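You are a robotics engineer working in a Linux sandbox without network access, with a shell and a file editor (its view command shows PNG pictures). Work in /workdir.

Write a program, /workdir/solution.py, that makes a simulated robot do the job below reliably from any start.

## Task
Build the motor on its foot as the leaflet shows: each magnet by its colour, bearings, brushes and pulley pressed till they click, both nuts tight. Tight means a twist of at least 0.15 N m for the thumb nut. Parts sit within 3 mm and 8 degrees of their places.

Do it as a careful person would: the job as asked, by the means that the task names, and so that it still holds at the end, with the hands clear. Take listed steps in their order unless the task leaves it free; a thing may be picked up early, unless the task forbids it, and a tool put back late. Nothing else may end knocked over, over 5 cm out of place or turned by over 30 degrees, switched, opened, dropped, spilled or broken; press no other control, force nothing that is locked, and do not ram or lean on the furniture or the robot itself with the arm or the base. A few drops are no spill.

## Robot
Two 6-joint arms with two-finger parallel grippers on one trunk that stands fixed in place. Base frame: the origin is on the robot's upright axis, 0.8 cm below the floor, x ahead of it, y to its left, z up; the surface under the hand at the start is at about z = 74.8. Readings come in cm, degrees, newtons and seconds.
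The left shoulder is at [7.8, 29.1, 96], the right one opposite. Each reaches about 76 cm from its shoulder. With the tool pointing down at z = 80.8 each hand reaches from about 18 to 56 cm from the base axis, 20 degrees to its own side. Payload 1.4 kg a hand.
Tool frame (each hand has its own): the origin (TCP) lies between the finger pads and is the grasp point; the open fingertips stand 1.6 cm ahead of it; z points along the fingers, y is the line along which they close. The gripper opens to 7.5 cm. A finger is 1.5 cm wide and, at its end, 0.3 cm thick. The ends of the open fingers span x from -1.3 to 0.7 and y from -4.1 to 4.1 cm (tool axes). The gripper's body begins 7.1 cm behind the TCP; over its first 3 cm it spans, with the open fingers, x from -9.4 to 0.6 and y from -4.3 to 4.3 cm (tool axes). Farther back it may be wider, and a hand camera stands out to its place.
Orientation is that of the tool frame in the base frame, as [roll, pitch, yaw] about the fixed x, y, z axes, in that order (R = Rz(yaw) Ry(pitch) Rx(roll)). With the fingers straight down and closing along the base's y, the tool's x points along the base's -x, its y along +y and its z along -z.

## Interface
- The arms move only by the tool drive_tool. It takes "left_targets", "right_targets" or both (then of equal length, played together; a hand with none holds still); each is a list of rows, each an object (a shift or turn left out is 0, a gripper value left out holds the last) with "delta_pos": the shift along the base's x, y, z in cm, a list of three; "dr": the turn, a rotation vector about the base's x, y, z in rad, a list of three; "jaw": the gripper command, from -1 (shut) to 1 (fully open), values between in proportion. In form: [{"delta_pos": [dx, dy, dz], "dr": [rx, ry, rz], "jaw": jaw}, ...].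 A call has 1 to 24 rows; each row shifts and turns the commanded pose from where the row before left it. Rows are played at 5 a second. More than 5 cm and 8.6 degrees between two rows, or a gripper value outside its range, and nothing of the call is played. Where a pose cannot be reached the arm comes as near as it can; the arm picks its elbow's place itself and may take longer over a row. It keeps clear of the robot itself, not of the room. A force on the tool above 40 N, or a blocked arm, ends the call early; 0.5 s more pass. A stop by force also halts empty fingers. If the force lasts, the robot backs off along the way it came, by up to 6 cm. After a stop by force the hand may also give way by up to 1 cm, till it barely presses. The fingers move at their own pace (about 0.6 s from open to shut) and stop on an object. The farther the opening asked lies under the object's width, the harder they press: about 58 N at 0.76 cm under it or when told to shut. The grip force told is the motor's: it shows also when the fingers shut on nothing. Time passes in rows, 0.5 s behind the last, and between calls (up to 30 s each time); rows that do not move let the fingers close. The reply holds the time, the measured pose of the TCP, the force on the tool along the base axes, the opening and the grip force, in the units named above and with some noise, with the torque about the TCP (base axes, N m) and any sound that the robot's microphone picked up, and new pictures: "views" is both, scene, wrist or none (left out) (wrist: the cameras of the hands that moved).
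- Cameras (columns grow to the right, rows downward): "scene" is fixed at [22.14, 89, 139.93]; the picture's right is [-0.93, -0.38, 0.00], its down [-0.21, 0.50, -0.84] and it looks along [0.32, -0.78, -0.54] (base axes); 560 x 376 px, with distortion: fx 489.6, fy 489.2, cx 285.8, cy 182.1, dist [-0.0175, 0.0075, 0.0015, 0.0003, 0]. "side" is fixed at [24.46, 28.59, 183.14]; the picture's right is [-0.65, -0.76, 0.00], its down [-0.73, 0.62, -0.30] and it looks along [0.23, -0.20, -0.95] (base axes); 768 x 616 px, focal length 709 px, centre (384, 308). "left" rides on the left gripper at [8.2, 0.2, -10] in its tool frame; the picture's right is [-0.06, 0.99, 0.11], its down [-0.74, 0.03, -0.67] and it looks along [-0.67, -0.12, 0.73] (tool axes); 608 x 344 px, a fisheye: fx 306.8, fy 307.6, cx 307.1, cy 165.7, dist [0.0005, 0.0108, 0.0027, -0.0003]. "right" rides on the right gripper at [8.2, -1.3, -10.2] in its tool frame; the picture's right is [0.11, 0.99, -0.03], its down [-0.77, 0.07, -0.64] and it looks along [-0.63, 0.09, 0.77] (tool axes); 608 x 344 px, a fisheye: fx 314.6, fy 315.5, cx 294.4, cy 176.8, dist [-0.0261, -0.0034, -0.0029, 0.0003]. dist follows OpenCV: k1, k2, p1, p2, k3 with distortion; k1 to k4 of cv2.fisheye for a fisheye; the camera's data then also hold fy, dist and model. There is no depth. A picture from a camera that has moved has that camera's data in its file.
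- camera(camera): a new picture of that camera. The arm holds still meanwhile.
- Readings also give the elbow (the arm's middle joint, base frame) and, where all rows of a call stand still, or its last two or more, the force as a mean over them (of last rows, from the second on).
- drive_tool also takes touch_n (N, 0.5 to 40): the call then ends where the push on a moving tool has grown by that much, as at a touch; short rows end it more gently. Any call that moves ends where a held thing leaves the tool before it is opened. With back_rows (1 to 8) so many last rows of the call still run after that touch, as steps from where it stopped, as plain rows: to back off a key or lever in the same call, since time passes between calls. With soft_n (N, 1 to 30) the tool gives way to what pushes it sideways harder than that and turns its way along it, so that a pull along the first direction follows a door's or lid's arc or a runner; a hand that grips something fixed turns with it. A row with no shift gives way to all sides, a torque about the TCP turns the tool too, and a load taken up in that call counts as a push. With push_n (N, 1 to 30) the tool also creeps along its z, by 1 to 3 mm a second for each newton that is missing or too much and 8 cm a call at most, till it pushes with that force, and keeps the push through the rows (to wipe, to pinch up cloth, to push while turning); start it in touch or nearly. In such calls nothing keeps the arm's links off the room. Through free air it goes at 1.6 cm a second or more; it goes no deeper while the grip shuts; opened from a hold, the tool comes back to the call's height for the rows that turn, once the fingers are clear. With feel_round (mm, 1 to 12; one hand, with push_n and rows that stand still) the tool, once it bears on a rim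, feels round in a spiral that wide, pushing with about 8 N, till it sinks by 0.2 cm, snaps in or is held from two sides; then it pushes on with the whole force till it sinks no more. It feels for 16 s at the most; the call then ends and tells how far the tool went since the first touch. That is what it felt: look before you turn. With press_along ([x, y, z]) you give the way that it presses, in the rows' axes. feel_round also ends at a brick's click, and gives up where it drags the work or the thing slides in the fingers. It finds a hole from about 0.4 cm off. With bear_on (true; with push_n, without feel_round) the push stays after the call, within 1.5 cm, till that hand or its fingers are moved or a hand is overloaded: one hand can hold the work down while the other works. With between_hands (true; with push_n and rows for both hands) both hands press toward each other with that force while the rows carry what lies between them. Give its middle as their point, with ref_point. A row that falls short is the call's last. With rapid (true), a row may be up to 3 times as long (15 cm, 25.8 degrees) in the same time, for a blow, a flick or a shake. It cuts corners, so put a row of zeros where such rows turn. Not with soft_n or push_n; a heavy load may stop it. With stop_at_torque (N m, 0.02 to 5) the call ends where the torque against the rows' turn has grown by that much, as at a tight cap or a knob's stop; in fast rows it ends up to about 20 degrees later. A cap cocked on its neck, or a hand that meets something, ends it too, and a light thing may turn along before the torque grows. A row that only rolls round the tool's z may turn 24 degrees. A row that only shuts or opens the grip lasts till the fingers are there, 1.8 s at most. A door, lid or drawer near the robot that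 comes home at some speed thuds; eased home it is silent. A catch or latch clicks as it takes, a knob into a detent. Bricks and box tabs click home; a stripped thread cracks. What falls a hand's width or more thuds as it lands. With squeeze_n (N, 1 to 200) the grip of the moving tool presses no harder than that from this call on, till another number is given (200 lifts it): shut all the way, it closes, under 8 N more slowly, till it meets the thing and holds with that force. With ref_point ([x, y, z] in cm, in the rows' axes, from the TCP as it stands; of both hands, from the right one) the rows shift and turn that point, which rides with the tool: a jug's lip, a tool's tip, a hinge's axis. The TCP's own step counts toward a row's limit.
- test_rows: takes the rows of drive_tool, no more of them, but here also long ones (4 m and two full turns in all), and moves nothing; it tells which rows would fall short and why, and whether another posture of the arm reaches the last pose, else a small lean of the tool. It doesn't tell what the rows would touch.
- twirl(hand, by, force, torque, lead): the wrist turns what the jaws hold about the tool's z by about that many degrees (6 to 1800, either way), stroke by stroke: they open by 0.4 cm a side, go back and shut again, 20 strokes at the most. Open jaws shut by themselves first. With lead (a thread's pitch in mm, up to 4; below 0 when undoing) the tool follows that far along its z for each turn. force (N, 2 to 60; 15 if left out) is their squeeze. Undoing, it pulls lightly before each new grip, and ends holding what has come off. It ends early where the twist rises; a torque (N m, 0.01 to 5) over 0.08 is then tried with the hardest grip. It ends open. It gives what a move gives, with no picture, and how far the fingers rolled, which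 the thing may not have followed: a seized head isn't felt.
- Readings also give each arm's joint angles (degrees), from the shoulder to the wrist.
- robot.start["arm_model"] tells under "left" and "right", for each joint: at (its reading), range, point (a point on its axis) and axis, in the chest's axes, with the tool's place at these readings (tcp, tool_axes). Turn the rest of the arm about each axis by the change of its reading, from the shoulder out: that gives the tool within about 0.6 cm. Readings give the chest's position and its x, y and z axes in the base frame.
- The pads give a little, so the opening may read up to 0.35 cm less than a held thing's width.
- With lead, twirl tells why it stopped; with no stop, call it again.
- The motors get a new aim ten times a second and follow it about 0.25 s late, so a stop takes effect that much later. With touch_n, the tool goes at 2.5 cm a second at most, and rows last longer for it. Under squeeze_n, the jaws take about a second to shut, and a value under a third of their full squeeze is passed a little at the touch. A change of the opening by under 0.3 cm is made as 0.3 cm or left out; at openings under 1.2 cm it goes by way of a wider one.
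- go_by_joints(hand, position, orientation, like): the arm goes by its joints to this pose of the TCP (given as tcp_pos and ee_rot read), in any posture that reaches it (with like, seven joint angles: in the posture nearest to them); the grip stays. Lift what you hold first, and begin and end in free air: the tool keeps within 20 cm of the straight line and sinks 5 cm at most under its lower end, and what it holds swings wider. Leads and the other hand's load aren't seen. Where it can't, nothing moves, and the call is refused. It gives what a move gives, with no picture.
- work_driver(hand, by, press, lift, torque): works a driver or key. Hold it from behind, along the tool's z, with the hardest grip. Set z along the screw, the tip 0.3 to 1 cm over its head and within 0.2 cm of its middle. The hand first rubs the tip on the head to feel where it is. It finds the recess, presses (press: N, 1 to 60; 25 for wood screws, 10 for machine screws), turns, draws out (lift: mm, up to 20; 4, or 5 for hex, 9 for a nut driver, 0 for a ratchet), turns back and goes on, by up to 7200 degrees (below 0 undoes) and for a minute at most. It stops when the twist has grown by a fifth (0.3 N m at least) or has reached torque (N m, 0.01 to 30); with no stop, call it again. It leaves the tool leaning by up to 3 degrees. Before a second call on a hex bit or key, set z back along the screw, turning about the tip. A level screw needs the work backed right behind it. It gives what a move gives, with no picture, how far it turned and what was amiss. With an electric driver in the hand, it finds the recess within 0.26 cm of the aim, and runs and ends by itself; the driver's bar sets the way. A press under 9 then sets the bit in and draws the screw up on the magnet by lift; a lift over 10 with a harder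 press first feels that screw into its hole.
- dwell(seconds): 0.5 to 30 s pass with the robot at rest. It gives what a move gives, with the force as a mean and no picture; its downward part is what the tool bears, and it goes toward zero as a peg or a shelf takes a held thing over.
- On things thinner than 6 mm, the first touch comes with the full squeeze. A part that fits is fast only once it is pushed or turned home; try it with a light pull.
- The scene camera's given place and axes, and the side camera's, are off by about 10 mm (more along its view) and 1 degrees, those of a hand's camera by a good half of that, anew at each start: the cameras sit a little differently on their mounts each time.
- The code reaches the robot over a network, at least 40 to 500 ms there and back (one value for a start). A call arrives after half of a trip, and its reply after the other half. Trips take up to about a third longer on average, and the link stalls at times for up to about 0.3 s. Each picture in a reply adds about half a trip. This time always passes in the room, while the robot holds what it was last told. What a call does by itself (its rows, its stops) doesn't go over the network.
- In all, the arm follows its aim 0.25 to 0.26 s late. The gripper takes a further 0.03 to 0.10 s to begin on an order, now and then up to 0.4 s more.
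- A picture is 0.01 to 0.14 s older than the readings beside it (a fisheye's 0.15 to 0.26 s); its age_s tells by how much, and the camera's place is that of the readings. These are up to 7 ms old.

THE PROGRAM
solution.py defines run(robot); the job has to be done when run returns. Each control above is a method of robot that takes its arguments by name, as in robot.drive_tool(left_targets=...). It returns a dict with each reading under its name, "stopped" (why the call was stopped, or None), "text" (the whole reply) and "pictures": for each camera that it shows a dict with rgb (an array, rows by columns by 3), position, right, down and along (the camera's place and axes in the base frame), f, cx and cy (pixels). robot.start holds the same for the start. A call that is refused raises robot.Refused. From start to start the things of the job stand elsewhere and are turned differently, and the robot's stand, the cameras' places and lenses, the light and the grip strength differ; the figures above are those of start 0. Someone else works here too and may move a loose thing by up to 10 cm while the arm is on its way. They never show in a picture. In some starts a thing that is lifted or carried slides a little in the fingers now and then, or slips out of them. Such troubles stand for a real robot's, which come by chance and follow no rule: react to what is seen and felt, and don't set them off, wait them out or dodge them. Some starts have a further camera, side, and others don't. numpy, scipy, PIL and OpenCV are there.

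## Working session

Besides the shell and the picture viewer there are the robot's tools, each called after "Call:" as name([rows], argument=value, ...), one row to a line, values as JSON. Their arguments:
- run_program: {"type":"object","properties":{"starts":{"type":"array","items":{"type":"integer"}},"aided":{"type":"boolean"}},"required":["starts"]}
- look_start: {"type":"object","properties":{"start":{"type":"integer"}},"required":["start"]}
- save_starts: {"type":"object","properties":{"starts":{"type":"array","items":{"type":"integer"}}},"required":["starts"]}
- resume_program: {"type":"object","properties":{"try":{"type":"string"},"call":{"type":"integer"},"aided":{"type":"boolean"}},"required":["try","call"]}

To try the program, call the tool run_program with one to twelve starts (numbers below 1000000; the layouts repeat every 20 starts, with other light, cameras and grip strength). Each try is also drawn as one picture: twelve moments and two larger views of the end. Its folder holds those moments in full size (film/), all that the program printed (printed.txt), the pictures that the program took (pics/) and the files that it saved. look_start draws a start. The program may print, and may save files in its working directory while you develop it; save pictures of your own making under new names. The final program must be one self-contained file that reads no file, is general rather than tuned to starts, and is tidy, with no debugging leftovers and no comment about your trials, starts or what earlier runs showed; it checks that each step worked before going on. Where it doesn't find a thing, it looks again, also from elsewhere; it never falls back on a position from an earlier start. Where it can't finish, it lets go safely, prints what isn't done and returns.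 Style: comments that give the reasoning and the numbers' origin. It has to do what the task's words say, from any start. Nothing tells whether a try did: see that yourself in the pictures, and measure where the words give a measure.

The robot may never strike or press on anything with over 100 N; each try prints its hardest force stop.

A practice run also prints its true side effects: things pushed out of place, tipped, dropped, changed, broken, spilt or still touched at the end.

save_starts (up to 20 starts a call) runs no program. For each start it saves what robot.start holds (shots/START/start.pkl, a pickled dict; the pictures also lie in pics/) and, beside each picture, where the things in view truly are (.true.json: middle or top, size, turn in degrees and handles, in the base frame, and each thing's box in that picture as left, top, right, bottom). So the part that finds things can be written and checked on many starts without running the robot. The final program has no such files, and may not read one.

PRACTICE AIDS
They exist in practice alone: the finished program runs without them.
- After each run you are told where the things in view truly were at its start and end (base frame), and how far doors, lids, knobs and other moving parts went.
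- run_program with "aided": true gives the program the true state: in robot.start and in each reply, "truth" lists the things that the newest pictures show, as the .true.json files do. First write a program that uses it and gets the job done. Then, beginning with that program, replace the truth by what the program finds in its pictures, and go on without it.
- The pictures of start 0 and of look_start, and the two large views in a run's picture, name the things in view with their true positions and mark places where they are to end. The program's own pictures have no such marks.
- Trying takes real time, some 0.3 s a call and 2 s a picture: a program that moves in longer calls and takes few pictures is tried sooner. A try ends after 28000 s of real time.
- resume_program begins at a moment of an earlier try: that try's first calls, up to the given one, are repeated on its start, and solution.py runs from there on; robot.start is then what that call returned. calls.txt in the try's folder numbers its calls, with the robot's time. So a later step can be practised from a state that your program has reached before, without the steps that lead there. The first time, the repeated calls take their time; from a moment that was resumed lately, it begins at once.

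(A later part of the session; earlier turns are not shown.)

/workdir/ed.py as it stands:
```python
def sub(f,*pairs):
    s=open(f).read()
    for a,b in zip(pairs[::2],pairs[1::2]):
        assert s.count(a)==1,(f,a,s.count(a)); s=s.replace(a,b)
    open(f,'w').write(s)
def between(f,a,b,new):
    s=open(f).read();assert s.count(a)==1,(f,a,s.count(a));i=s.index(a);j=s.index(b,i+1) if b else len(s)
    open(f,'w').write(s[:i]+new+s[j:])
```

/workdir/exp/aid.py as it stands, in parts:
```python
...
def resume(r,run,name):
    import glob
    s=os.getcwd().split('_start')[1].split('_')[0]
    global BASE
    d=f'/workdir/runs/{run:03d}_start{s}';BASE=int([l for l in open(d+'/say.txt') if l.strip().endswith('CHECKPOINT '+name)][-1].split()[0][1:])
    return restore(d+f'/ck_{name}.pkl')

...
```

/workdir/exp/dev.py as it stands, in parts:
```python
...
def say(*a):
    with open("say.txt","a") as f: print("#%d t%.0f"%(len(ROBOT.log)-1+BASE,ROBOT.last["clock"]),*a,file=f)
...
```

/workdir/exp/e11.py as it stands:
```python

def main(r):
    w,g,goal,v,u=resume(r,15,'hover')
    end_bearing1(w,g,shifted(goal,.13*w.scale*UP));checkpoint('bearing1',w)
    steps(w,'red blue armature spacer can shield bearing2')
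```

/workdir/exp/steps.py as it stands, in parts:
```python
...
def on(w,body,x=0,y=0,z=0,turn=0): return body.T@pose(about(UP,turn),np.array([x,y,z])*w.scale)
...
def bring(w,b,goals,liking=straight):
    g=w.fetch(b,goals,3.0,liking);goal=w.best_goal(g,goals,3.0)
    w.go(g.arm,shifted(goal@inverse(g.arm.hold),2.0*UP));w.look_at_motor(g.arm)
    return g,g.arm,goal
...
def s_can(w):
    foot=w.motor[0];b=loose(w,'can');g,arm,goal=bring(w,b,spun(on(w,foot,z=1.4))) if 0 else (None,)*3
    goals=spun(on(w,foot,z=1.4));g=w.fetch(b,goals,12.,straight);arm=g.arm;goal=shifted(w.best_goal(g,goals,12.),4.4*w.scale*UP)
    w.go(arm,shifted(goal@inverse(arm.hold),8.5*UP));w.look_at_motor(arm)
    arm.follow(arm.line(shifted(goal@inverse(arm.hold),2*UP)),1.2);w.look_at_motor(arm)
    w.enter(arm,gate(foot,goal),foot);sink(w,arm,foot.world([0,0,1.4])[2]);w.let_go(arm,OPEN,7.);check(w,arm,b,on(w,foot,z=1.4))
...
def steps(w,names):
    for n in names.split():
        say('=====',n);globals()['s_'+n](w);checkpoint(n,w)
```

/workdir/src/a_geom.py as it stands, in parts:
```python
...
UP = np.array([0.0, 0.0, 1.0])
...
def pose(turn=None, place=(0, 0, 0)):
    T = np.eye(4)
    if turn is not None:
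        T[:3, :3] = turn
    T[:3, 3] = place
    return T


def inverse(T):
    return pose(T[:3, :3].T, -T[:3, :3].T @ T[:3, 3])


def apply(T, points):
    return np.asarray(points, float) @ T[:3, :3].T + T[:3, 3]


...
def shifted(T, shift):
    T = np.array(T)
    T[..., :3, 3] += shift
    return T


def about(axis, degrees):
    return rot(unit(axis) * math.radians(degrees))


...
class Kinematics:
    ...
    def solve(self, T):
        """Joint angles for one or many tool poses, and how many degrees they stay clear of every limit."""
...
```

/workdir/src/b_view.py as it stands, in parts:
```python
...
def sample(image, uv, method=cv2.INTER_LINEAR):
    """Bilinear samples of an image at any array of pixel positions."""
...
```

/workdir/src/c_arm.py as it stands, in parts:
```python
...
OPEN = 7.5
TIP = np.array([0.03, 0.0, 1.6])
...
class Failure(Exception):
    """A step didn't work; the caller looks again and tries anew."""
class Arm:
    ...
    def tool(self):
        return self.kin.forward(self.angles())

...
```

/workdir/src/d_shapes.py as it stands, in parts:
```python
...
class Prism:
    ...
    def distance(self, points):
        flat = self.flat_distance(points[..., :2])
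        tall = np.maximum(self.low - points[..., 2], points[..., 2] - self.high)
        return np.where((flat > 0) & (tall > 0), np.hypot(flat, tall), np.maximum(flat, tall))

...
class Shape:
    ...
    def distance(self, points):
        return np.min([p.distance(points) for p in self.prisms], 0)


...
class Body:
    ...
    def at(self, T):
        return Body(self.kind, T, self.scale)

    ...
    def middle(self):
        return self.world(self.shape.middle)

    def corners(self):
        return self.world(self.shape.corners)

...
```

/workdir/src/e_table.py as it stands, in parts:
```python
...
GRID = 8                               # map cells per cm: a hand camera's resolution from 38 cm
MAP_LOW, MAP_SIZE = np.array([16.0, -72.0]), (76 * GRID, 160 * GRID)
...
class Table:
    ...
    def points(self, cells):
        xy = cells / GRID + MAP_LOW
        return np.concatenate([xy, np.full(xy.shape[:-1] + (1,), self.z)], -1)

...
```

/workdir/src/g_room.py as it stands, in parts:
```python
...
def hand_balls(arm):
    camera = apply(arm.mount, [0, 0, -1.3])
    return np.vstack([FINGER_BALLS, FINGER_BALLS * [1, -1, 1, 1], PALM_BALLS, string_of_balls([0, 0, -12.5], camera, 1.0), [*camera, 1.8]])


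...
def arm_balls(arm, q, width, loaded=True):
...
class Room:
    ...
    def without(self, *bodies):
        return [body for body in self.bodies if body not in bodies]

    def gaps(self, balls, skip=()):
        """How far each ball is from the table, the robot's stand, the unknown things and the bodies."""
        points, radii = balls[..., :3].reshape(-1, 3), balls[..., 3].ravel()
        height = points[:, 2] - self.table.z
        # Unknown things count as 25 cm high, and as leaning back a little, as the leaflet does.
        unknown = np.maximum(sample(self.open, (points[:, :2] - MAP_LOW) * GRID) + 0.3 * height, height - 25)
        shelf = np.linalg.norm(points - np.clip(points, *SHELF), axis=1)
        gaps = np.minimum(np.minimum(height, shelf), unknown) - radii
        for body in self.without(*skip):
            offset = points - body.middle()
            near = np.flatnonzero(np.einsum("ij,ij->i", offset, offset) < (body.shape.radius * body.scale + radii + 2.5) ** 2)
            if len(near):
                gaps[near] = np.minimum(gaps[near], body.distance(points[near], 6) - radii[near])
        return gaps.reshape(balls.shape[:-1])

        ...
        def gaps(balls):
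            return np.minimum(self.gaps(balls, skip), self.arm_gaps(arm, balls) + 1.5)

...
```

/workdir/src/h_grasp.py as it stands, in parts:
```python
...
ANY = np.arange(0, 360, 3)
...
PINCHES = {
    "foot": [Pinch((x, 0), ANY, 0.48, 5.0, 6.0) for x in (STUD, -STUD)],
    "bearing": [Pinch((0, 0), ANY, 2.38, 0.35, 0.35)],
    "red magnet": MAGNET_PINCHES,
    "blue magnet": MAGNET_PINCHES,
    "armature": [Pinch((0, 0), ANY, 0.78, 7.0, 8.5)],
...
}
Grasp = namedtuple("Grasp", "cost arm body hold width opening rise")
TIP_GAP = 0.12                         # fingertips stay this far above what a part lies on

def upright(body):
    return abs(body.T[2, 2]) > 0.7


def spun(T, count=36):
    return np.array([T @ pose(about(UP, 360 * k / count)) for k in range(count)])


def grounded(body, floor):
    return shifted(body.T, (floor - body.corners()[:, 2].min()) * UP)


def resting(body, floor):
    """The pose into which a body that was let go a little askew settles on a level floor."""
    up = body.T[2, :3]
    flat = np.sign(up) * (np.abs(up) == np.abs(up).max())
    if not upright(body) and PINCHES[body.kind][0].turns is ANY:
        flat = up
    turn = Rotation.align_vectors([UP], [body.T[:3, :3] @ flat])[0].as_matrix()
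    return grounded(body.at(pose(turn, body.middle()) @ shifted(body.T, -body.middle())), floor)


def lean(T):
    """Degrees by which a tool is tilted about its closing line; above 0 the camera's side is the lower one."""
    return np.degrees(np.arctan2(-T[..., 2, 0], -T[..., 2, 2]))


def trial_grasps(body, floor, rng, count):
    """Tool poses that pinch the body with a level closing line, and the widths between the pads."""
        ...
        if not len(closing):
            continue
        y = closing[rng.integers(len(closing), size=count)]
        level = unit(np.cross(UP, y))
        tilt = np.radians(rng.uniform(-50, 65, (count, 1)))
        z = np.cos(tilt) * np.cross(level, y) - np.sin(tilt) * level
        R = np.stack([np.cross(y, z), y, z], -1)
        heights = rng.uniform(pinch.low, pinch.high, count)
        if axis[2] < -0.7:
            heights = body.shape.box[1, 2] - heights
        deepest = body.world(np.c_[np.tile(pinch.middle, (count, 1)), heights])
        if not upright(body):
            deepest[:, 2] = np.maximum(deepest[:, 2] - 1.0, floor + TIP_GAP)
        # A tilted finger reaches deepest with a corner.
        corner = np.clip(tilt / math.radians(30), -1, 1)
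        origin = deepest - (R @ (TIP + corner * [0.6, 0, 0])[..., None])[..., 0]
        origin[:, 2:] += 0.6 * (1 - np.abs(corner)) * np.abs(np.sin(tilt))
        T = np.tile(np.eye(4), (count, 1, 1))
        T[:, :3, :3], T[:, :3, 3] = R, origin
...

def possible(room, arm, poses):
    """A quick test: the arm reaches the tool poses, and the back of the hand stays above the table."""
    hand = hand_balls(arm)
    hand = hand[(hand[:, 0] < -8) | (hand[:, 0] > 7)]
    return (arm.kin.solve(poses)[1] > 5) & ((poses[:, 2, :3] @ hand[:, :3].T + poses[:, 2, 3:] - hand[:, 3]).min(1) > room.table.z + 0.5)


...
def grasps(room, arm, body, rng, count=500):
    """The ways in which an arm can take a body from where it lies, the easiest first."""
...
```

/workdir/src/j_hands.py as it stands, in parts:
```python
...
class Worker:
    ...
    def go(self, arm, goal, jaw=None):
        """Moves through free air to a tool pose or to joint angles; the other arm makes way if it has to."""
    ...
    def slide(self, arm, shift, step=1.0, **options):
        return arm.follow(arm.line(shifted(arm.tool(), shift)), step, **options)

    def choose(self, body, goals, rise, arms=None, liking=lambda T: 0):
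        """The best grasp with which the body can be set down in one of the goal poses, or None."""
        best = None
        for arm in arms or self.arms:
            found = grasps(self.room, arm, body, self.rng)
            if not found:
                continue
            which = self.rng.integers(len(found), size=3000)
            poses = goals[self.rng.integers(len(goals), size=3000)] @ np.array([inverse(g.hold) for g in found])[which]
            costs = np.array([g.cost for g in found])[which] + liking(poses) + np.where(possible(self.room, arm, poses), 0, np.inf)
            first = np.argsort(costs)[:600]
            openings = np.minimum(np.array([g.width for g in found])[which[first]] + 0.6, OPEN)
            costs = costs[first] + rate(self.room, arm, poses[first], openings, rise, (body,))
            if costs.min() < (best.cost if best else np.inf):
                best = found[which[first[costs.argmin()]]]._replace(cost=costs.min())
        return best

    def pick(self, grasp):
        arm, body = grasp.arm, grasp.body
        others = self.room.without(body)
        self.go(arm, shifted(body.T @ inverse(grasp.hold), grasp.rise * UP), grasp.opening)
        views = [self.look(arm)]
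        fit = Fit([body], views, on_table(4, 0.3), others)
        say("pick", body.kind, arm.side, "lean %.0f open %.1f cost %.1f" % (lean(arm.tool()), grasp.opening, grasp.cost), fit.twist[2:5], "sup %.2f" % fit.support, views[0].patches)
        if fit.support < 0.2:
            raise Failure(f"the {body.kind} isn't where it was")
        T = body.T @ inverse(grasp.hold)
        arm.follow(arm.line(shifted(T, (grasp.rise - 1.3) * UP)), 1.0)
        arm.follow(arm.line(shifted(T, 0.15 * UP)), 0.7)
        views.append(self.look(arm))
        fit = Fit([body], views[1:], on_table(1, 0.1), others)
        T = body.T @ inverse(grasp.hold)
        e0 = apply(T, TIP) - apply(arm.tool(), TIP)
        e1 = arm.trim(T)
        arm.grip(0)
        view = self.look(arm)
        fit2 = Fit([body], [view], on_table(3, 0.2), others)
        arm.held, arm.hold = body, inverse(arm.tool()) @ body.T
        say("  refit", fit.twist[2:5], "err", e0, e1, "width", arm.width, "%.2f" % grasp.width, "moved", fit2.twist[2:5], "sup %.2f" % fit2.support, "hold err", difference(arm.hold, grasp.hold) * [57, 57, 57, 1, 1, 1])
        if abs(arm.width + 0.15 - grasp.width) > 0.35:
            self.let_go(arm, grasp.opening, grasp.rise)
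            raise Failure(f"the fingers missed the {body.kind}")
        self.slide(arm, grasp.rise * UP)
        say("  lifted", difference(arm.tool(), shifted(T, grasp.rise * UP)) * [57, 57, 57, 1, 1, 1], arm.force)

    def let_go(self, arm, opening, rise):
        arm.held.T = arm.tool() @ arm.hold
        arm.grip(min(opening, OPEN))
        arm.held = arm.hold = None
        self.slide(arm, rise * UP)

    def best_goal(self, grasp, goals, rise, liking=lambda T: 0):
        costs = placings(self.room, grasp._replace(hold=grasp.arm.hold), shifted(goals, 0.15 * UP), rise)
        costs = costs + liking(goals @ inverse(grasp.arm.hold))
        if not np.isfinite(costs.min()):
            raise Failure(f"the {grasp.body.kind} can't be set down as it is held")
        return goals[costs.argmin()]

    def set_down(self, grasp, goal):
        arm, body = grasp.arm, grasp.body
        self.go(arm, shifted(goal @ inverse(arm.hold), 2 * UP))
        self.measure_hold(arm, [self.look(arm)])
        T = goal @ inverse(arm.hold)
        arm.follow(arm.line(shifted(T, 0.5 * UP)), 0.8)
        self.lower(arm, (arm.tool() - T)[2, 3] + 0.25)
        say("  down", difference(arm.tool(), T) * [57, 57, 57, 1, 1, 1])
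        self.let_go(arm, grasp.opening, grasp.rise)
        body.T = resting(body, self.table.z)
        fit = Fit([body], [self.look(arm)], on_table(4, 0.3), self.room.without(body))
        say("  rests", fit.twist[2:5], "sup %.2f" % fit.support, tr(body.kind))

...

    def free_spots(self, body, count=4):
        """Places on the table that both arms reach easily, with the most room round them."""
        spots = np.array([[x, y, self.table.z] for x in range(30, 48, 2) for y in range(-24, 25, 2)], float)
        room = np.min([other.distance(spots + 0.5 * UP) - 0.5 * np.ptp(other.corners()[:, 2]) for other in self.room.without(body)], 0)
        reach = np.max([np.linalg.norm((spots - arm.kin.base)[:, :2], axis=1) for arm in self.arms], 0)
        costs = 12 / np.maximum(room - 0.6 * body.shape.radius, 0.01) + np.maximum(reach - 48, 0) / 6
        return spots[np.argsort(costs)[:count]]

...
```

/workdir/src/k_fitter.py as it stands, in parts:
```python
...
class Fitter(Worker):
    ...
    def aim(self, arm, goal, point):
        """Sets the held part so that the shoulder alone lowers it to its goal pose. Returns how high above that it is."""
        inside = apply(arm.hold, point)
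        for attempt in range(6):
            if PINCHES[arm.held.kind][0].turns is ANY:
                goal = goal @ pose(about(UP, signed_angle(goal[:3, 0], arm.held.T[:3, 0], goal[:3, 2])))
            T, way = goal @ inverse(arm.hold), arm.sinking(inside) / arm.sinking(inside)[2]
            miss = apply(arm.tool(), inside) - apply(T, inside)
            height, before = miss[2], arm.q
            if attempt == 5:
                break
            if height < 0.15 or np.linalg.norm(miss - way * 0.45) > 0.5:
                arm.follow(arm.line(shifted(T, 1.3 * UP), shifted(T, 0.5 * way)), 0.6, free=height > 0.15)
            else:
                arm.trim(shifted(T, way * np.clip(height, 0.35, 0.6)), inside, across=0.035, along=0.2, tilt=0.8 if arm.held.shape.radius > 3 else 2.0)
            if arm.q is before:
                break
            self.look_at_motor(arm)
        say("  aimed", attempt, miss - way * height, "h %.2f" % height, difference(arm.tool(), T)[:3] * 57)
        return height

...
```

```bash
cd /workdir && export OMP_NUM_THREADS=1; python3 - <<'EOF'
from ed import *
between('src/g_room.py','        # Unknown things count as 25','        shelf =','''        # Unknown things count as 25 cm high. Ahead of the robot stands the leaflet, which leans back by some 40 degrees.
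        base = points[:, :2] - np.outer(0.5 * height * np.clip((60 - np.abs(points[:, 1])) / 5, 0, 1), [1, 0])
        unknown = np.maximum(sample(self.open, (base - MAP_LOW) * GRID) + 0.15 * height, height - 25)
''')
sub('src/h_grasp.py','''        if axis[2] < -0.7:
            heights = body.shape.box[1, 2] - heights
''','''        other_end = rng.random(count) < (axis[2] < 0 if upright(body) else 0.5 * (body.kind in TWO_ENDED))
        heights = np.where(other_end, body.shape.box[1, 2] - heights, heights)
''','''Grasp = namedtuple("Grasp", "cost arm body hold width opening rise")
''','''TWO_ENDED = ("bearing", "spacer", "can", "pulley", "red magnet", "blue magnet")
Grasp = namedtuple("Grasp", "arm body hold width opening")
''','''def grounded(''','''def reversed_pose(body, T):
    """The pose in which a part whose ends are alike fills the same place, end for end."""
    return T @ pose(about([0, 1, 0], 180), [0, 0, 2 * body.shape.middle[2] * body.scale])


def is_round(body):
    return PINCHES[body.kind][0].turns is ANY and body.kind != "foot"


def grounded(''','PINCHES[body.kind][0].turns is ANY:\n        flat','is_round(body):\n        flat')
between('src/h_grasp.py','def possible(',None,'''def reach_cost(room, arm, poses, rise=0.0):
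    """A quick rating of tool poses: by the joints' limits, there and rise cm higher, and the hand's height over the table."""
    hand = hand_balls(arm)
    hand = hand[(hand[:, 0] < -8) | (hand[:, 0] > 7) | (hand[:, 2] > 1.2)]
    heights = poses[:, 2, :3] @ hand[:, :3].T + poses[:, 2, 3:] - hand[:, 3] - needed_room(hand)
    costs, left = np.full(len(poses), np.inf), np.flatnonzero(heights.min(1) > room.table.z)
    margins = arm.kin.solve([poses[left], shifted(poses[left], (rise + 4) * UP)])[1].min(0)
    costs[left] = np.where(margins > 5, 8 / np.maximum(margins, 5), np.inf)
    return costs


def needed_room(hand):
    """The camera steers the fingertips; farther back the hand's doubtful tilt, some 2 degrees, needs room."""
    return 0.045 * np.linalg.norm((hand[:, :3] - TIP)[:, ::2], axis=1)


def crowding(room, arm, poses, openings, body, at):
    """How cramped the hand is at tool poses and just above them, with the body at another pose: infinite if it touches."""
    costs, openings, left = np.zeros(len(poses)), np.broadcast_to(openings, len(poses)), np.arange(len(poses))
    for rise in (0, 1.2, 3):
        balls = arm_balls(arm, arm.kin.solve(shifted(poses[left], rise * UP))[0], openings[left], loaded=False)
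        need = needed_room(hand_balls(arm))
        need = np.r_[need, np.full(balls.shape[1] - len(need), 1.5)]
        spare = room.gaps(balls, (body,)) - need
        if at is not None:
            spare = np.minimum(spare, body.at(at).distance(balls[..., :3]) - balls[..., 3] - need)
        costs[left] += np.where(spare.min(1) < 0, np.inf, np.sqrt(np.exp(-np.abs(spare) / (0.15 + need)).sum(1)) / 4)
        left = left[np.isfinite(costs[left])]
        if not len(left):
            break
    return costs


class Transfer:
    """The easiest way to bring a body into one of the goal poses, with changes of grasp at stops on the table.

    Grasps and resting poses form a graph. Its edges are first rated by reach alone; only those on the best way so far
    are tested against the room, till a way is left that has passed.
    """
    HOP = 2.0                          # the cost of taking a part once more, against that of a cramped pose

    def __init__(self, room, arms, body, goals, stops, liking, rise, rng):
        self.room, self.body, self.grasps = room, body, []
        self.poses = np.array([body.T, *stops, *goals])
        self.final = np.arange(len(self.poses)) > len(stops)
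        costs = []
        for arm in arms:
            holds, widths = self.holds(arm, goals[0], rng)
            spare = np.minimum(rng.choice([0.6, 1.0, 1.8, 1.8], len(holds)), OPEN - widths)
            self.grasps += [Grasp(arm, body, *row) for row in zip(holds, widths, widths + spare)]
            tools = self.poses[:, None] @ np.linalg.inv(holds)
            costs.append([reach_cost(room, arm, T, rise * final) + (liking(T) if final else (lean(T) / 70) ** 2) + 0.4 / spare
                          for T, final in zip(tools, self.final)])
        self.costs = np.hstack(costs) + 0.8
        self.tested = ~np.isfinite(self.costs)
        for _ in range(150):
            way = self.best_way()
            untested = [(p, g) for p, g in way if not self.tested[p, g]]
            if not untested:
                break
            self.test(*untested[0])
        if not way or untested:
            raise Failure(f"no grasp is found for the {body.kind}")
        self.grasp, self.direct = self.grasps[way[0][1]], len(way) == 2
        # Where the first grasp may end, and what it costs from there on.
        ends = np.isfinite(self.onward) & (self.final == self.direct) & (np.arange(len(self.poses)) > 0)
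        self.ends, self.end_costs = self.poses[ends], self.onward[ends]

    def holds(self, arm, goal, rng):
        body, floor = self.body, self.body.corners()[:, 2].min()
        poses, widths = trial_grasps(body, floor, rng, 3000)
        chosen = rng.permutation(np.flatnonzero(np.isfinite(reach_cost(self.room, arm, poses))))[:300]
        if not upright(body):
            chosen = np.r_[chosen, rng.permutation(len(poses))[:400]]
        late_poses, late_widths = trial_grasps(body.at(goal), floor, rng, 150)
        return np.vstack([np.linalg.inv(poses[chosen]) @ body.T, np.linalg.inv(late_poses) @ goal]), np.r_[widths[chosen], late_widths]

    def best_way(self):
        """Pairs of pose and grasp, from where the body lies to a goal."""
        self.onward = np.where(self.final, 0.0, np.inf)
        for _ in range(4):
            self.carrying = (self.costs[1:] + self.onward[1:, None]).min(0)
            self.onward = np.where(self.final, 0.0, (self.costs + self.carrying).min(1) + self.HOP)
        way, p = [], 0
        while np.isfinite(self.onward[0]) and not self.final[p]:
            g = (self.costs[p] + self.carrying).argmin()
            way.append((p, g))
            p = (self.costs[1:, g] + self.onward[1:]).argmin() + 1
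            way.append((p, g))
        return way

    def test(self, p, g):
        """Tests one grasp at a pose, and with it the arm's other grasps there."""
        arm = self.grasps[g].arm
        which = [i for i in np.flatnonzero(~self.tested[p]) if self.grasps[i].arm is arm]
        tools = self.poses[p] @ np.linalg.inv([self.grasps[i].hold for i in which])
        openings = np.array([self.grasps[i].opening for i in which])
        self.costs[p, which] += crowding(self.room, arm, tools, openings, self.body, self.poses[p]) - (0.8 if p == 0 else 1.6)
        self.tested[p, which] = True
''')
between('src/j_hands.py','    def choose(','    def pick(','')
sub('src/j_hands.py','''        self.go(arm, shifted(body.T @ inverse(grasp.hold), grasp.rise * UP), grasp.opening)
''','''        T = body.T @ inverse(grasp.hold)
        rise = min(body.corners()[:, 2].max() - apply(T, TIP)[2], 2.5) + 1.8
        self.go(arm, shifted(T, rise * UP), grasp.opening)
''',' cost %.1f" % (lean(arm.tool()), grasp.opening, grasp.cost)','" % (lean(arm.tool()), grasp.opening)','(grasp.rise - 1.3)','(rise - 1.3)','''            self.let_go(arm, grasp.opening, grasp.rise)
            raise''','''            self.let_go(arm, grasp.opening, rise)
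            raise''','self.slide(arm, grasp.rise * UP)','self.slide(arm, 3 * UP)','shifted(T, grasp.rise * UP)','shifted(T, 3 * UP)','self.let_go(arm, grasp.opening, grasp.rise)','self.let_go(arm, grasp.opening, 3.5)')
between('src/j_hands.py','    def best_goal(','    def set_down(','''    def best_goal(self, grasp, goals, extra=0.0):
        """Of several poses, the one in which the part is best set down as it now sits in the fingers."""
        arm = grasp.arm
        for lift in (0.1, 0.4):
            tools = shifted(goals @ inverse(arm.hold), lift * UP)
            costs = reach_cost(self.room, arm, tools) + extra
            left = np.flatnonzero(np.isfinite(costs))
            if len(left):
                costs[left] += crowding(self.room, arm, tools[left], grasp.opening, grasp.body, None)
            if np.isfinite(costs.min()):
                return goals[costs.argmin()]
        raise Failure(f"the {grasp.body.kind} can't be set down as it is held")

''')
between('src/j_hands.py','    def free_spots(',None,'''    def free_spots(self, body, count=5):
        """Places on the table that both arms reach easily, with the most room round them."""
        spots = np.array([[x, y, self.table.z] for x in range(32, 52, 2) for y in range(-30, 31, 2)], float)
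        room = np.min([other.distance(spots + 0.5 * UP) - 0.4 * np.ptp(other.corners()[:, 2]) for other in self.room.without(body)], 0)
        reach = np.max([np.linalg.norm((spots - arm.kin.base)[:, :2], axis=1) for arm in self.arms], 0)
        costs = 10 / np.maximum(room - 0.6 * body.shape.radius, 0.01) + np.maximum(reach - 48, 0) / 6
        found = []
        while len(found) < count and costs.min() < 12:
            found.append(spots[costs.argmin()])
            costs[np.linalg.norm(spots - found[-1], axis=1) < 7] = np.inf
        return found

    def stops(self, body):
        """Poses in which the body can be laid down for a change of grasp."""
        faces = [resting(body, self.table.z)]
        if body.kind.endswith("magnet") and not upright(body):
            # Set on its end a little askew, a magnet rights itself; that spares the hand some of the quarter turn.
            faces += [pose(about([1, 0, 0], tilt)) for tilt in (-5, 5, 175, 185)]
        centred = [shifted(T, -body.at(T).middle() * [1, 1, 0]) for T in faces]
        centred = [grounded(body.at(T), 0.0) for T in centred]
        return [turned @ T for spot in self.free_spots(body) for T in centred for turned in spun(pose(None, spot), 12)]

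    def fetch(self, body, goals, rise, liking):
        """Takes a body so that it can be set into one of the goal poses, changing the grasp on the table if need be."""
        for _ in range(5):
            if body.kind in TWO_ENDED and body.T[2, 2] < -0.7:
                body.T = reversed_pose(body, body.T)
            t0 = time.time()
            plan = Transfer(self.room, self.arms, body, goals, self.stops(body), liking, rise, self.rng)
            say("fetch", body.kind, "hops", len(plan.best_way()) // 2, "cost %.1f" % plan.onward[0], "%.1fs" % (time.time() - t0))
            self.pick(plan.grasp)
            if plan.direct:
                return plan.grasp
            self.set_down(plan.grasp, self.best_goal(plan.grasp, plan.ends, plan.end_costs))
        raise Failure(f"the {body.kind} can't be brought into a good grasp")
''')
sub('src/k_fitter.py','PINCHES[arm.held.kind][0].turns is ANY','is_round(arm.held)')
sub('exp/steps.py','g=w.fetch(b,goals,3.0,liking);goal=w.best_goal(g,goals,3.0)','g=w.fetch(b,goals,2.0,liking);goal=w.best_goal(g,goals)','w.fetch(b,goals,12.,straight)','w.fetch(b,goals,10.,straight)','w.best_goal(g,goals,12.)','w.best_goal(g,goals)')
sub('exp/e11.py','''    w,g,goal,v,u=resume(r,15,'hover')
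''','''    global Grasp
    G=Grasp;Grasp=namedtuple("Grasp", "cost arm body hold width opening rise");w,g,goal,v,u=resume(r,15,'hover');Grasp=G
''')
EOF
sh mk.sh exp/aid.py exp/steps.py exp/e11.py; time N=400 python3 mock.py 12 | grep -E "====|fetch|pick|NOROUTE|rror|Fail|line"
```

```text
CRASH Failure('there is no room to look')
#121 t29 ===== red
#121 t29 fetch red magnet hops 4 cost 13.0 1.2s
#125 t39 pick red magnet right lean 37 open 5.8 [0. 0. 0.] sup 0.50 50
#142 t64 fetch red magnet hops 3 cost 9.5 1.0s
#148 t80 pick red magnet left lean 43 open 5.8 [0. 0. 0.] sup 0.50 50
#165 t106 fetch red magnet hops 2 cost 6.2 0.5s
#168 t116 pick red magnet left lean 11 open 5.8 [0. 0. 0.] sup 0.50 50
#186 t142 fetch red magnet hops 1 cost 3.9 0.3s
#190 t153 pick red magnet right lean -1 open 5.8 [0. 0. 0.] sup 0.50 50
  File "/workdir/solution.py", line 1754, in run
  File "/workdir/solution.py", line 1857, in main
  File "/workdir/solution.py", line 1851, in steps
    say('=====',n);globals()['s_'+n](w);checkpoint(n,w)
  File "/workdir/solution.py", line 1824, in s_red
  File "/workdir/solution.py", line 1821, in s_magnet
    arm.follow(arm.line(shifted(goal@inverse(arm.hold),1.0*UP)),.8);w.sight(arm,foot,P);snap(w,kind)
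  File "/workdir/solution.py", line 1678, in sight
  File "/workdir/solution.py", line 1648, in watch
  File "/workdir/solution.py", line 1424, in best_outlook
    raise Failure("there is no room to look")
Failure: there is no room to look
real	0m8.305s
user	0m8.093s
sys	0m0.197s
```

```bash
cd /workdir && ls -la . src exp && wc -l src/*.py exp/*.py
```

```text
.:
total 164
drwxr-xr-x  8 agent agent  4096 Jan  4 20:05 .
drwxr-xr-x 22 root  root   4096 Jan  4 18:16 ..
-rw-r--r--  1 agent agent   920 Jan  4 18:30 cam.py
-rw-r--r--  1 agent agent   485 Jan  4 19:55 chk.py
-rw-r--r--  1 agent agent   342 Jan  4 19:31 ed.py
drwxr-xr-x  2 agent agent  4096 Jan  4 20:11 exp
-rw-r--r--  1 agent agent    59 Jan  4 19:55 mk.sh
-rw-r--r--  1 agent agent  2982 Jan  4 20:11 mock.py
-rw-r--r--  1 agent agent  1388 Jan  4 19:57 off.py
drwxr-xr-x  2 agent agent  4096 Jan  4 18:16 pics
drwxr-xr-x 27 agent agent  4096 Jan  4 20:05 runs
drwxr-xr-x 22 agent agent  4096 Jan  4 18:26 shots
-rw-r--r--  1 agent agent 97395 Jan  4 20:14 solution.py
drwxr-xr-x  2 agent agent  4096 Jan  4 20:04 src
drwxr-xr-x  3 agent agent  4096 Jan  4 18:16 start0
-rw-r--r--  1 agent agent   794 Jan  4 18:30 tr.py
-rw-r--r--  1 agent agent  2334 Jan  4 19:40 ut.py

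exp:
total 124
drwxr-xr-x 2 agent agent 4096 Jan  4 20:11 .
drwxr-xr-x 8 agent agent 4096 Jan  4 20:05 ..
-rw-r--r-- 1 agent agent 1445 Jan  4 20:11 aid.py
-rw-r--r-- 1 agent agent 6603 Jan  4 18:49 ba1.py
-rw-r--r-- 1 agent agent 1743 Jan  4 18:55 ba2.py
-rw-r--r-- 1 agent agent 2044 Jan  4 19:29 ba3.py
-rw-r--r-- 1 agent agent 3785 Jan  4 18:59 base.py
-rw-r--r-- 1 agent agent 2539 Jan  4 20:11 dev.py
-rw-r--r-- 1 agent agent 2931 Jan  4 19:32 dims.py
-rw-r--r-- 1 agent agent  535 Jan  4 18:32 e1.py
-rw-r--r-- 1 agent agent 1740 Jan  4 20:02 e10.py
-rw-r--r-- 1 agent agent  288 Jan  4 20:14 e11.py
-rw-r--r-- 1 agent agent 1724 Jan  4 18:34 e2.py
-rw-r--r-- 1 agent agent 1810 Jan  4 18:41 e3.py
-rw-r--r-- 1 agent agent 1547 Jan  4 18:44 e4.py
-rw-r--r-- 1 agent agent 3165 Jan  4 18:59 e5.py
-rw-r--r-- 1 agent agent  907 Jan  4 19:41 e6.py
-rw-r--r-- 1 agent agent  862 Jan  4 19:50 e7.py
-rw-r--r-- 1 agent agent  328 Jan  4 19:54 e8.py
-rw-r--r-- 1 agent agent  899 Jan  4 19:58 e9.py
-rw-r--r-- 1 agent agent 1942 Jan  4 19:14 fing1.py
-rw-r--r-- 1 agent agent 3040 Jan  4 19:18 fing2.py
-rw-r--r-- 1 agent agent 3483 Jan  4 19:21 fing3.py
-rw-r--r-- 1 agent agent 2008 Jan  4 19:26 meas.py
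-rw-r--r-- 1 agent agent  593 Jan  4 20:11 mockx.py
-rw-r--r-- 1 agent agent 2292 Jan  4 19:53 off7.py
-rw-r--r-- 1 agent agent 4064 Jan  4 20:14 steps.py
-rw-r--r-- 1 agent agent  985 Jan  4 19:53 t1.py
-rw-r--r-- 1 agent agent  590 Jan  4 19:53 t2.py
-rw-r--r-- 1 agent agent   88 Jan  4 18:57 tmpmask.py

src:
total 120
drwxr-xr-x 2 agent agent  4096 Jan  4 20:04 .
drwxr-xr-x 8 agent agent  4096 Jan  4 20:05 ..
-rw-r--r-- 1 agent agent  6166 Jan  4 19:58 a_geom.py
-rw-r--r-- 1 agent agent  2350 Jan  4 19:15 b_view.py
-rw-r--r-- 1 agent agent  9718 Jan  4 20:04 c_arm.py
-rw-r--r-- 1 agent agent 12750 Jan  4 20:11 d_shapes.py
-rw-r--r-- 1 agent agent 14333 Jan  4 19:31 e_table.py
-rw-r--r-- 1 agent agent  8513 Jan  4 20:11 f_fit.py
-rw-r--r-- 1 agent agent  7096 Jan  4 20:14 g_room.py
-rw-r--r-- 1 agent agent  9858 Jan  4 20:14 h_grasp.py
-rw-r--r-- 1 agent agent  2863 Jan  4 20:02 i_watch.py
-rw-r--r-- 1 agent agent 10139 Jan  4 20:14 j_hands.py
-rw-r--r-- 1 agent agent  5273 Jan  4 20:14 k_fitter.py
   151 src/a_geom.py
    55 src/b_view.py
   179 src/c_arm.py
   232 src/d_shapes.py
   264 src/e_table.py
   160 src/f_fit.py
   135 src/g_room.py
   194 src/h_grasp.py
    55 src/i_watch.py
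   192 src/j_hands.py
   100 src/k_fitter.py
    28 exp/aid.py
   104 exp/ba1.py
    27 exp/ba2.py
    38 exp/ba3.py
    79 exp/base.py
    44 exp/dev.py
    46 exp/dims.py
    11 exp/e1.py
    25 exp/e10.py
     6 exp/e11.py
    31 exp/e2.py
    32 exp/e3.py
    33 exp/e4.py
    53 exp/e5.py
    17 exp/e6.py
    20 exp/e7.py
     7 exp/e8.py
    22 exp/e9.py
    33 exp/fing1.py
    54 exp/fing2.py
    62 exp/fing3.py
    29 exp/meas.py
    15 exp/mockx.py
    41 exp/off7.py
    62 exp/steps.py
    18 exp/t1.py
    11 exp/t2.py
     2 exp/tmpmask.py
  2667 total
```

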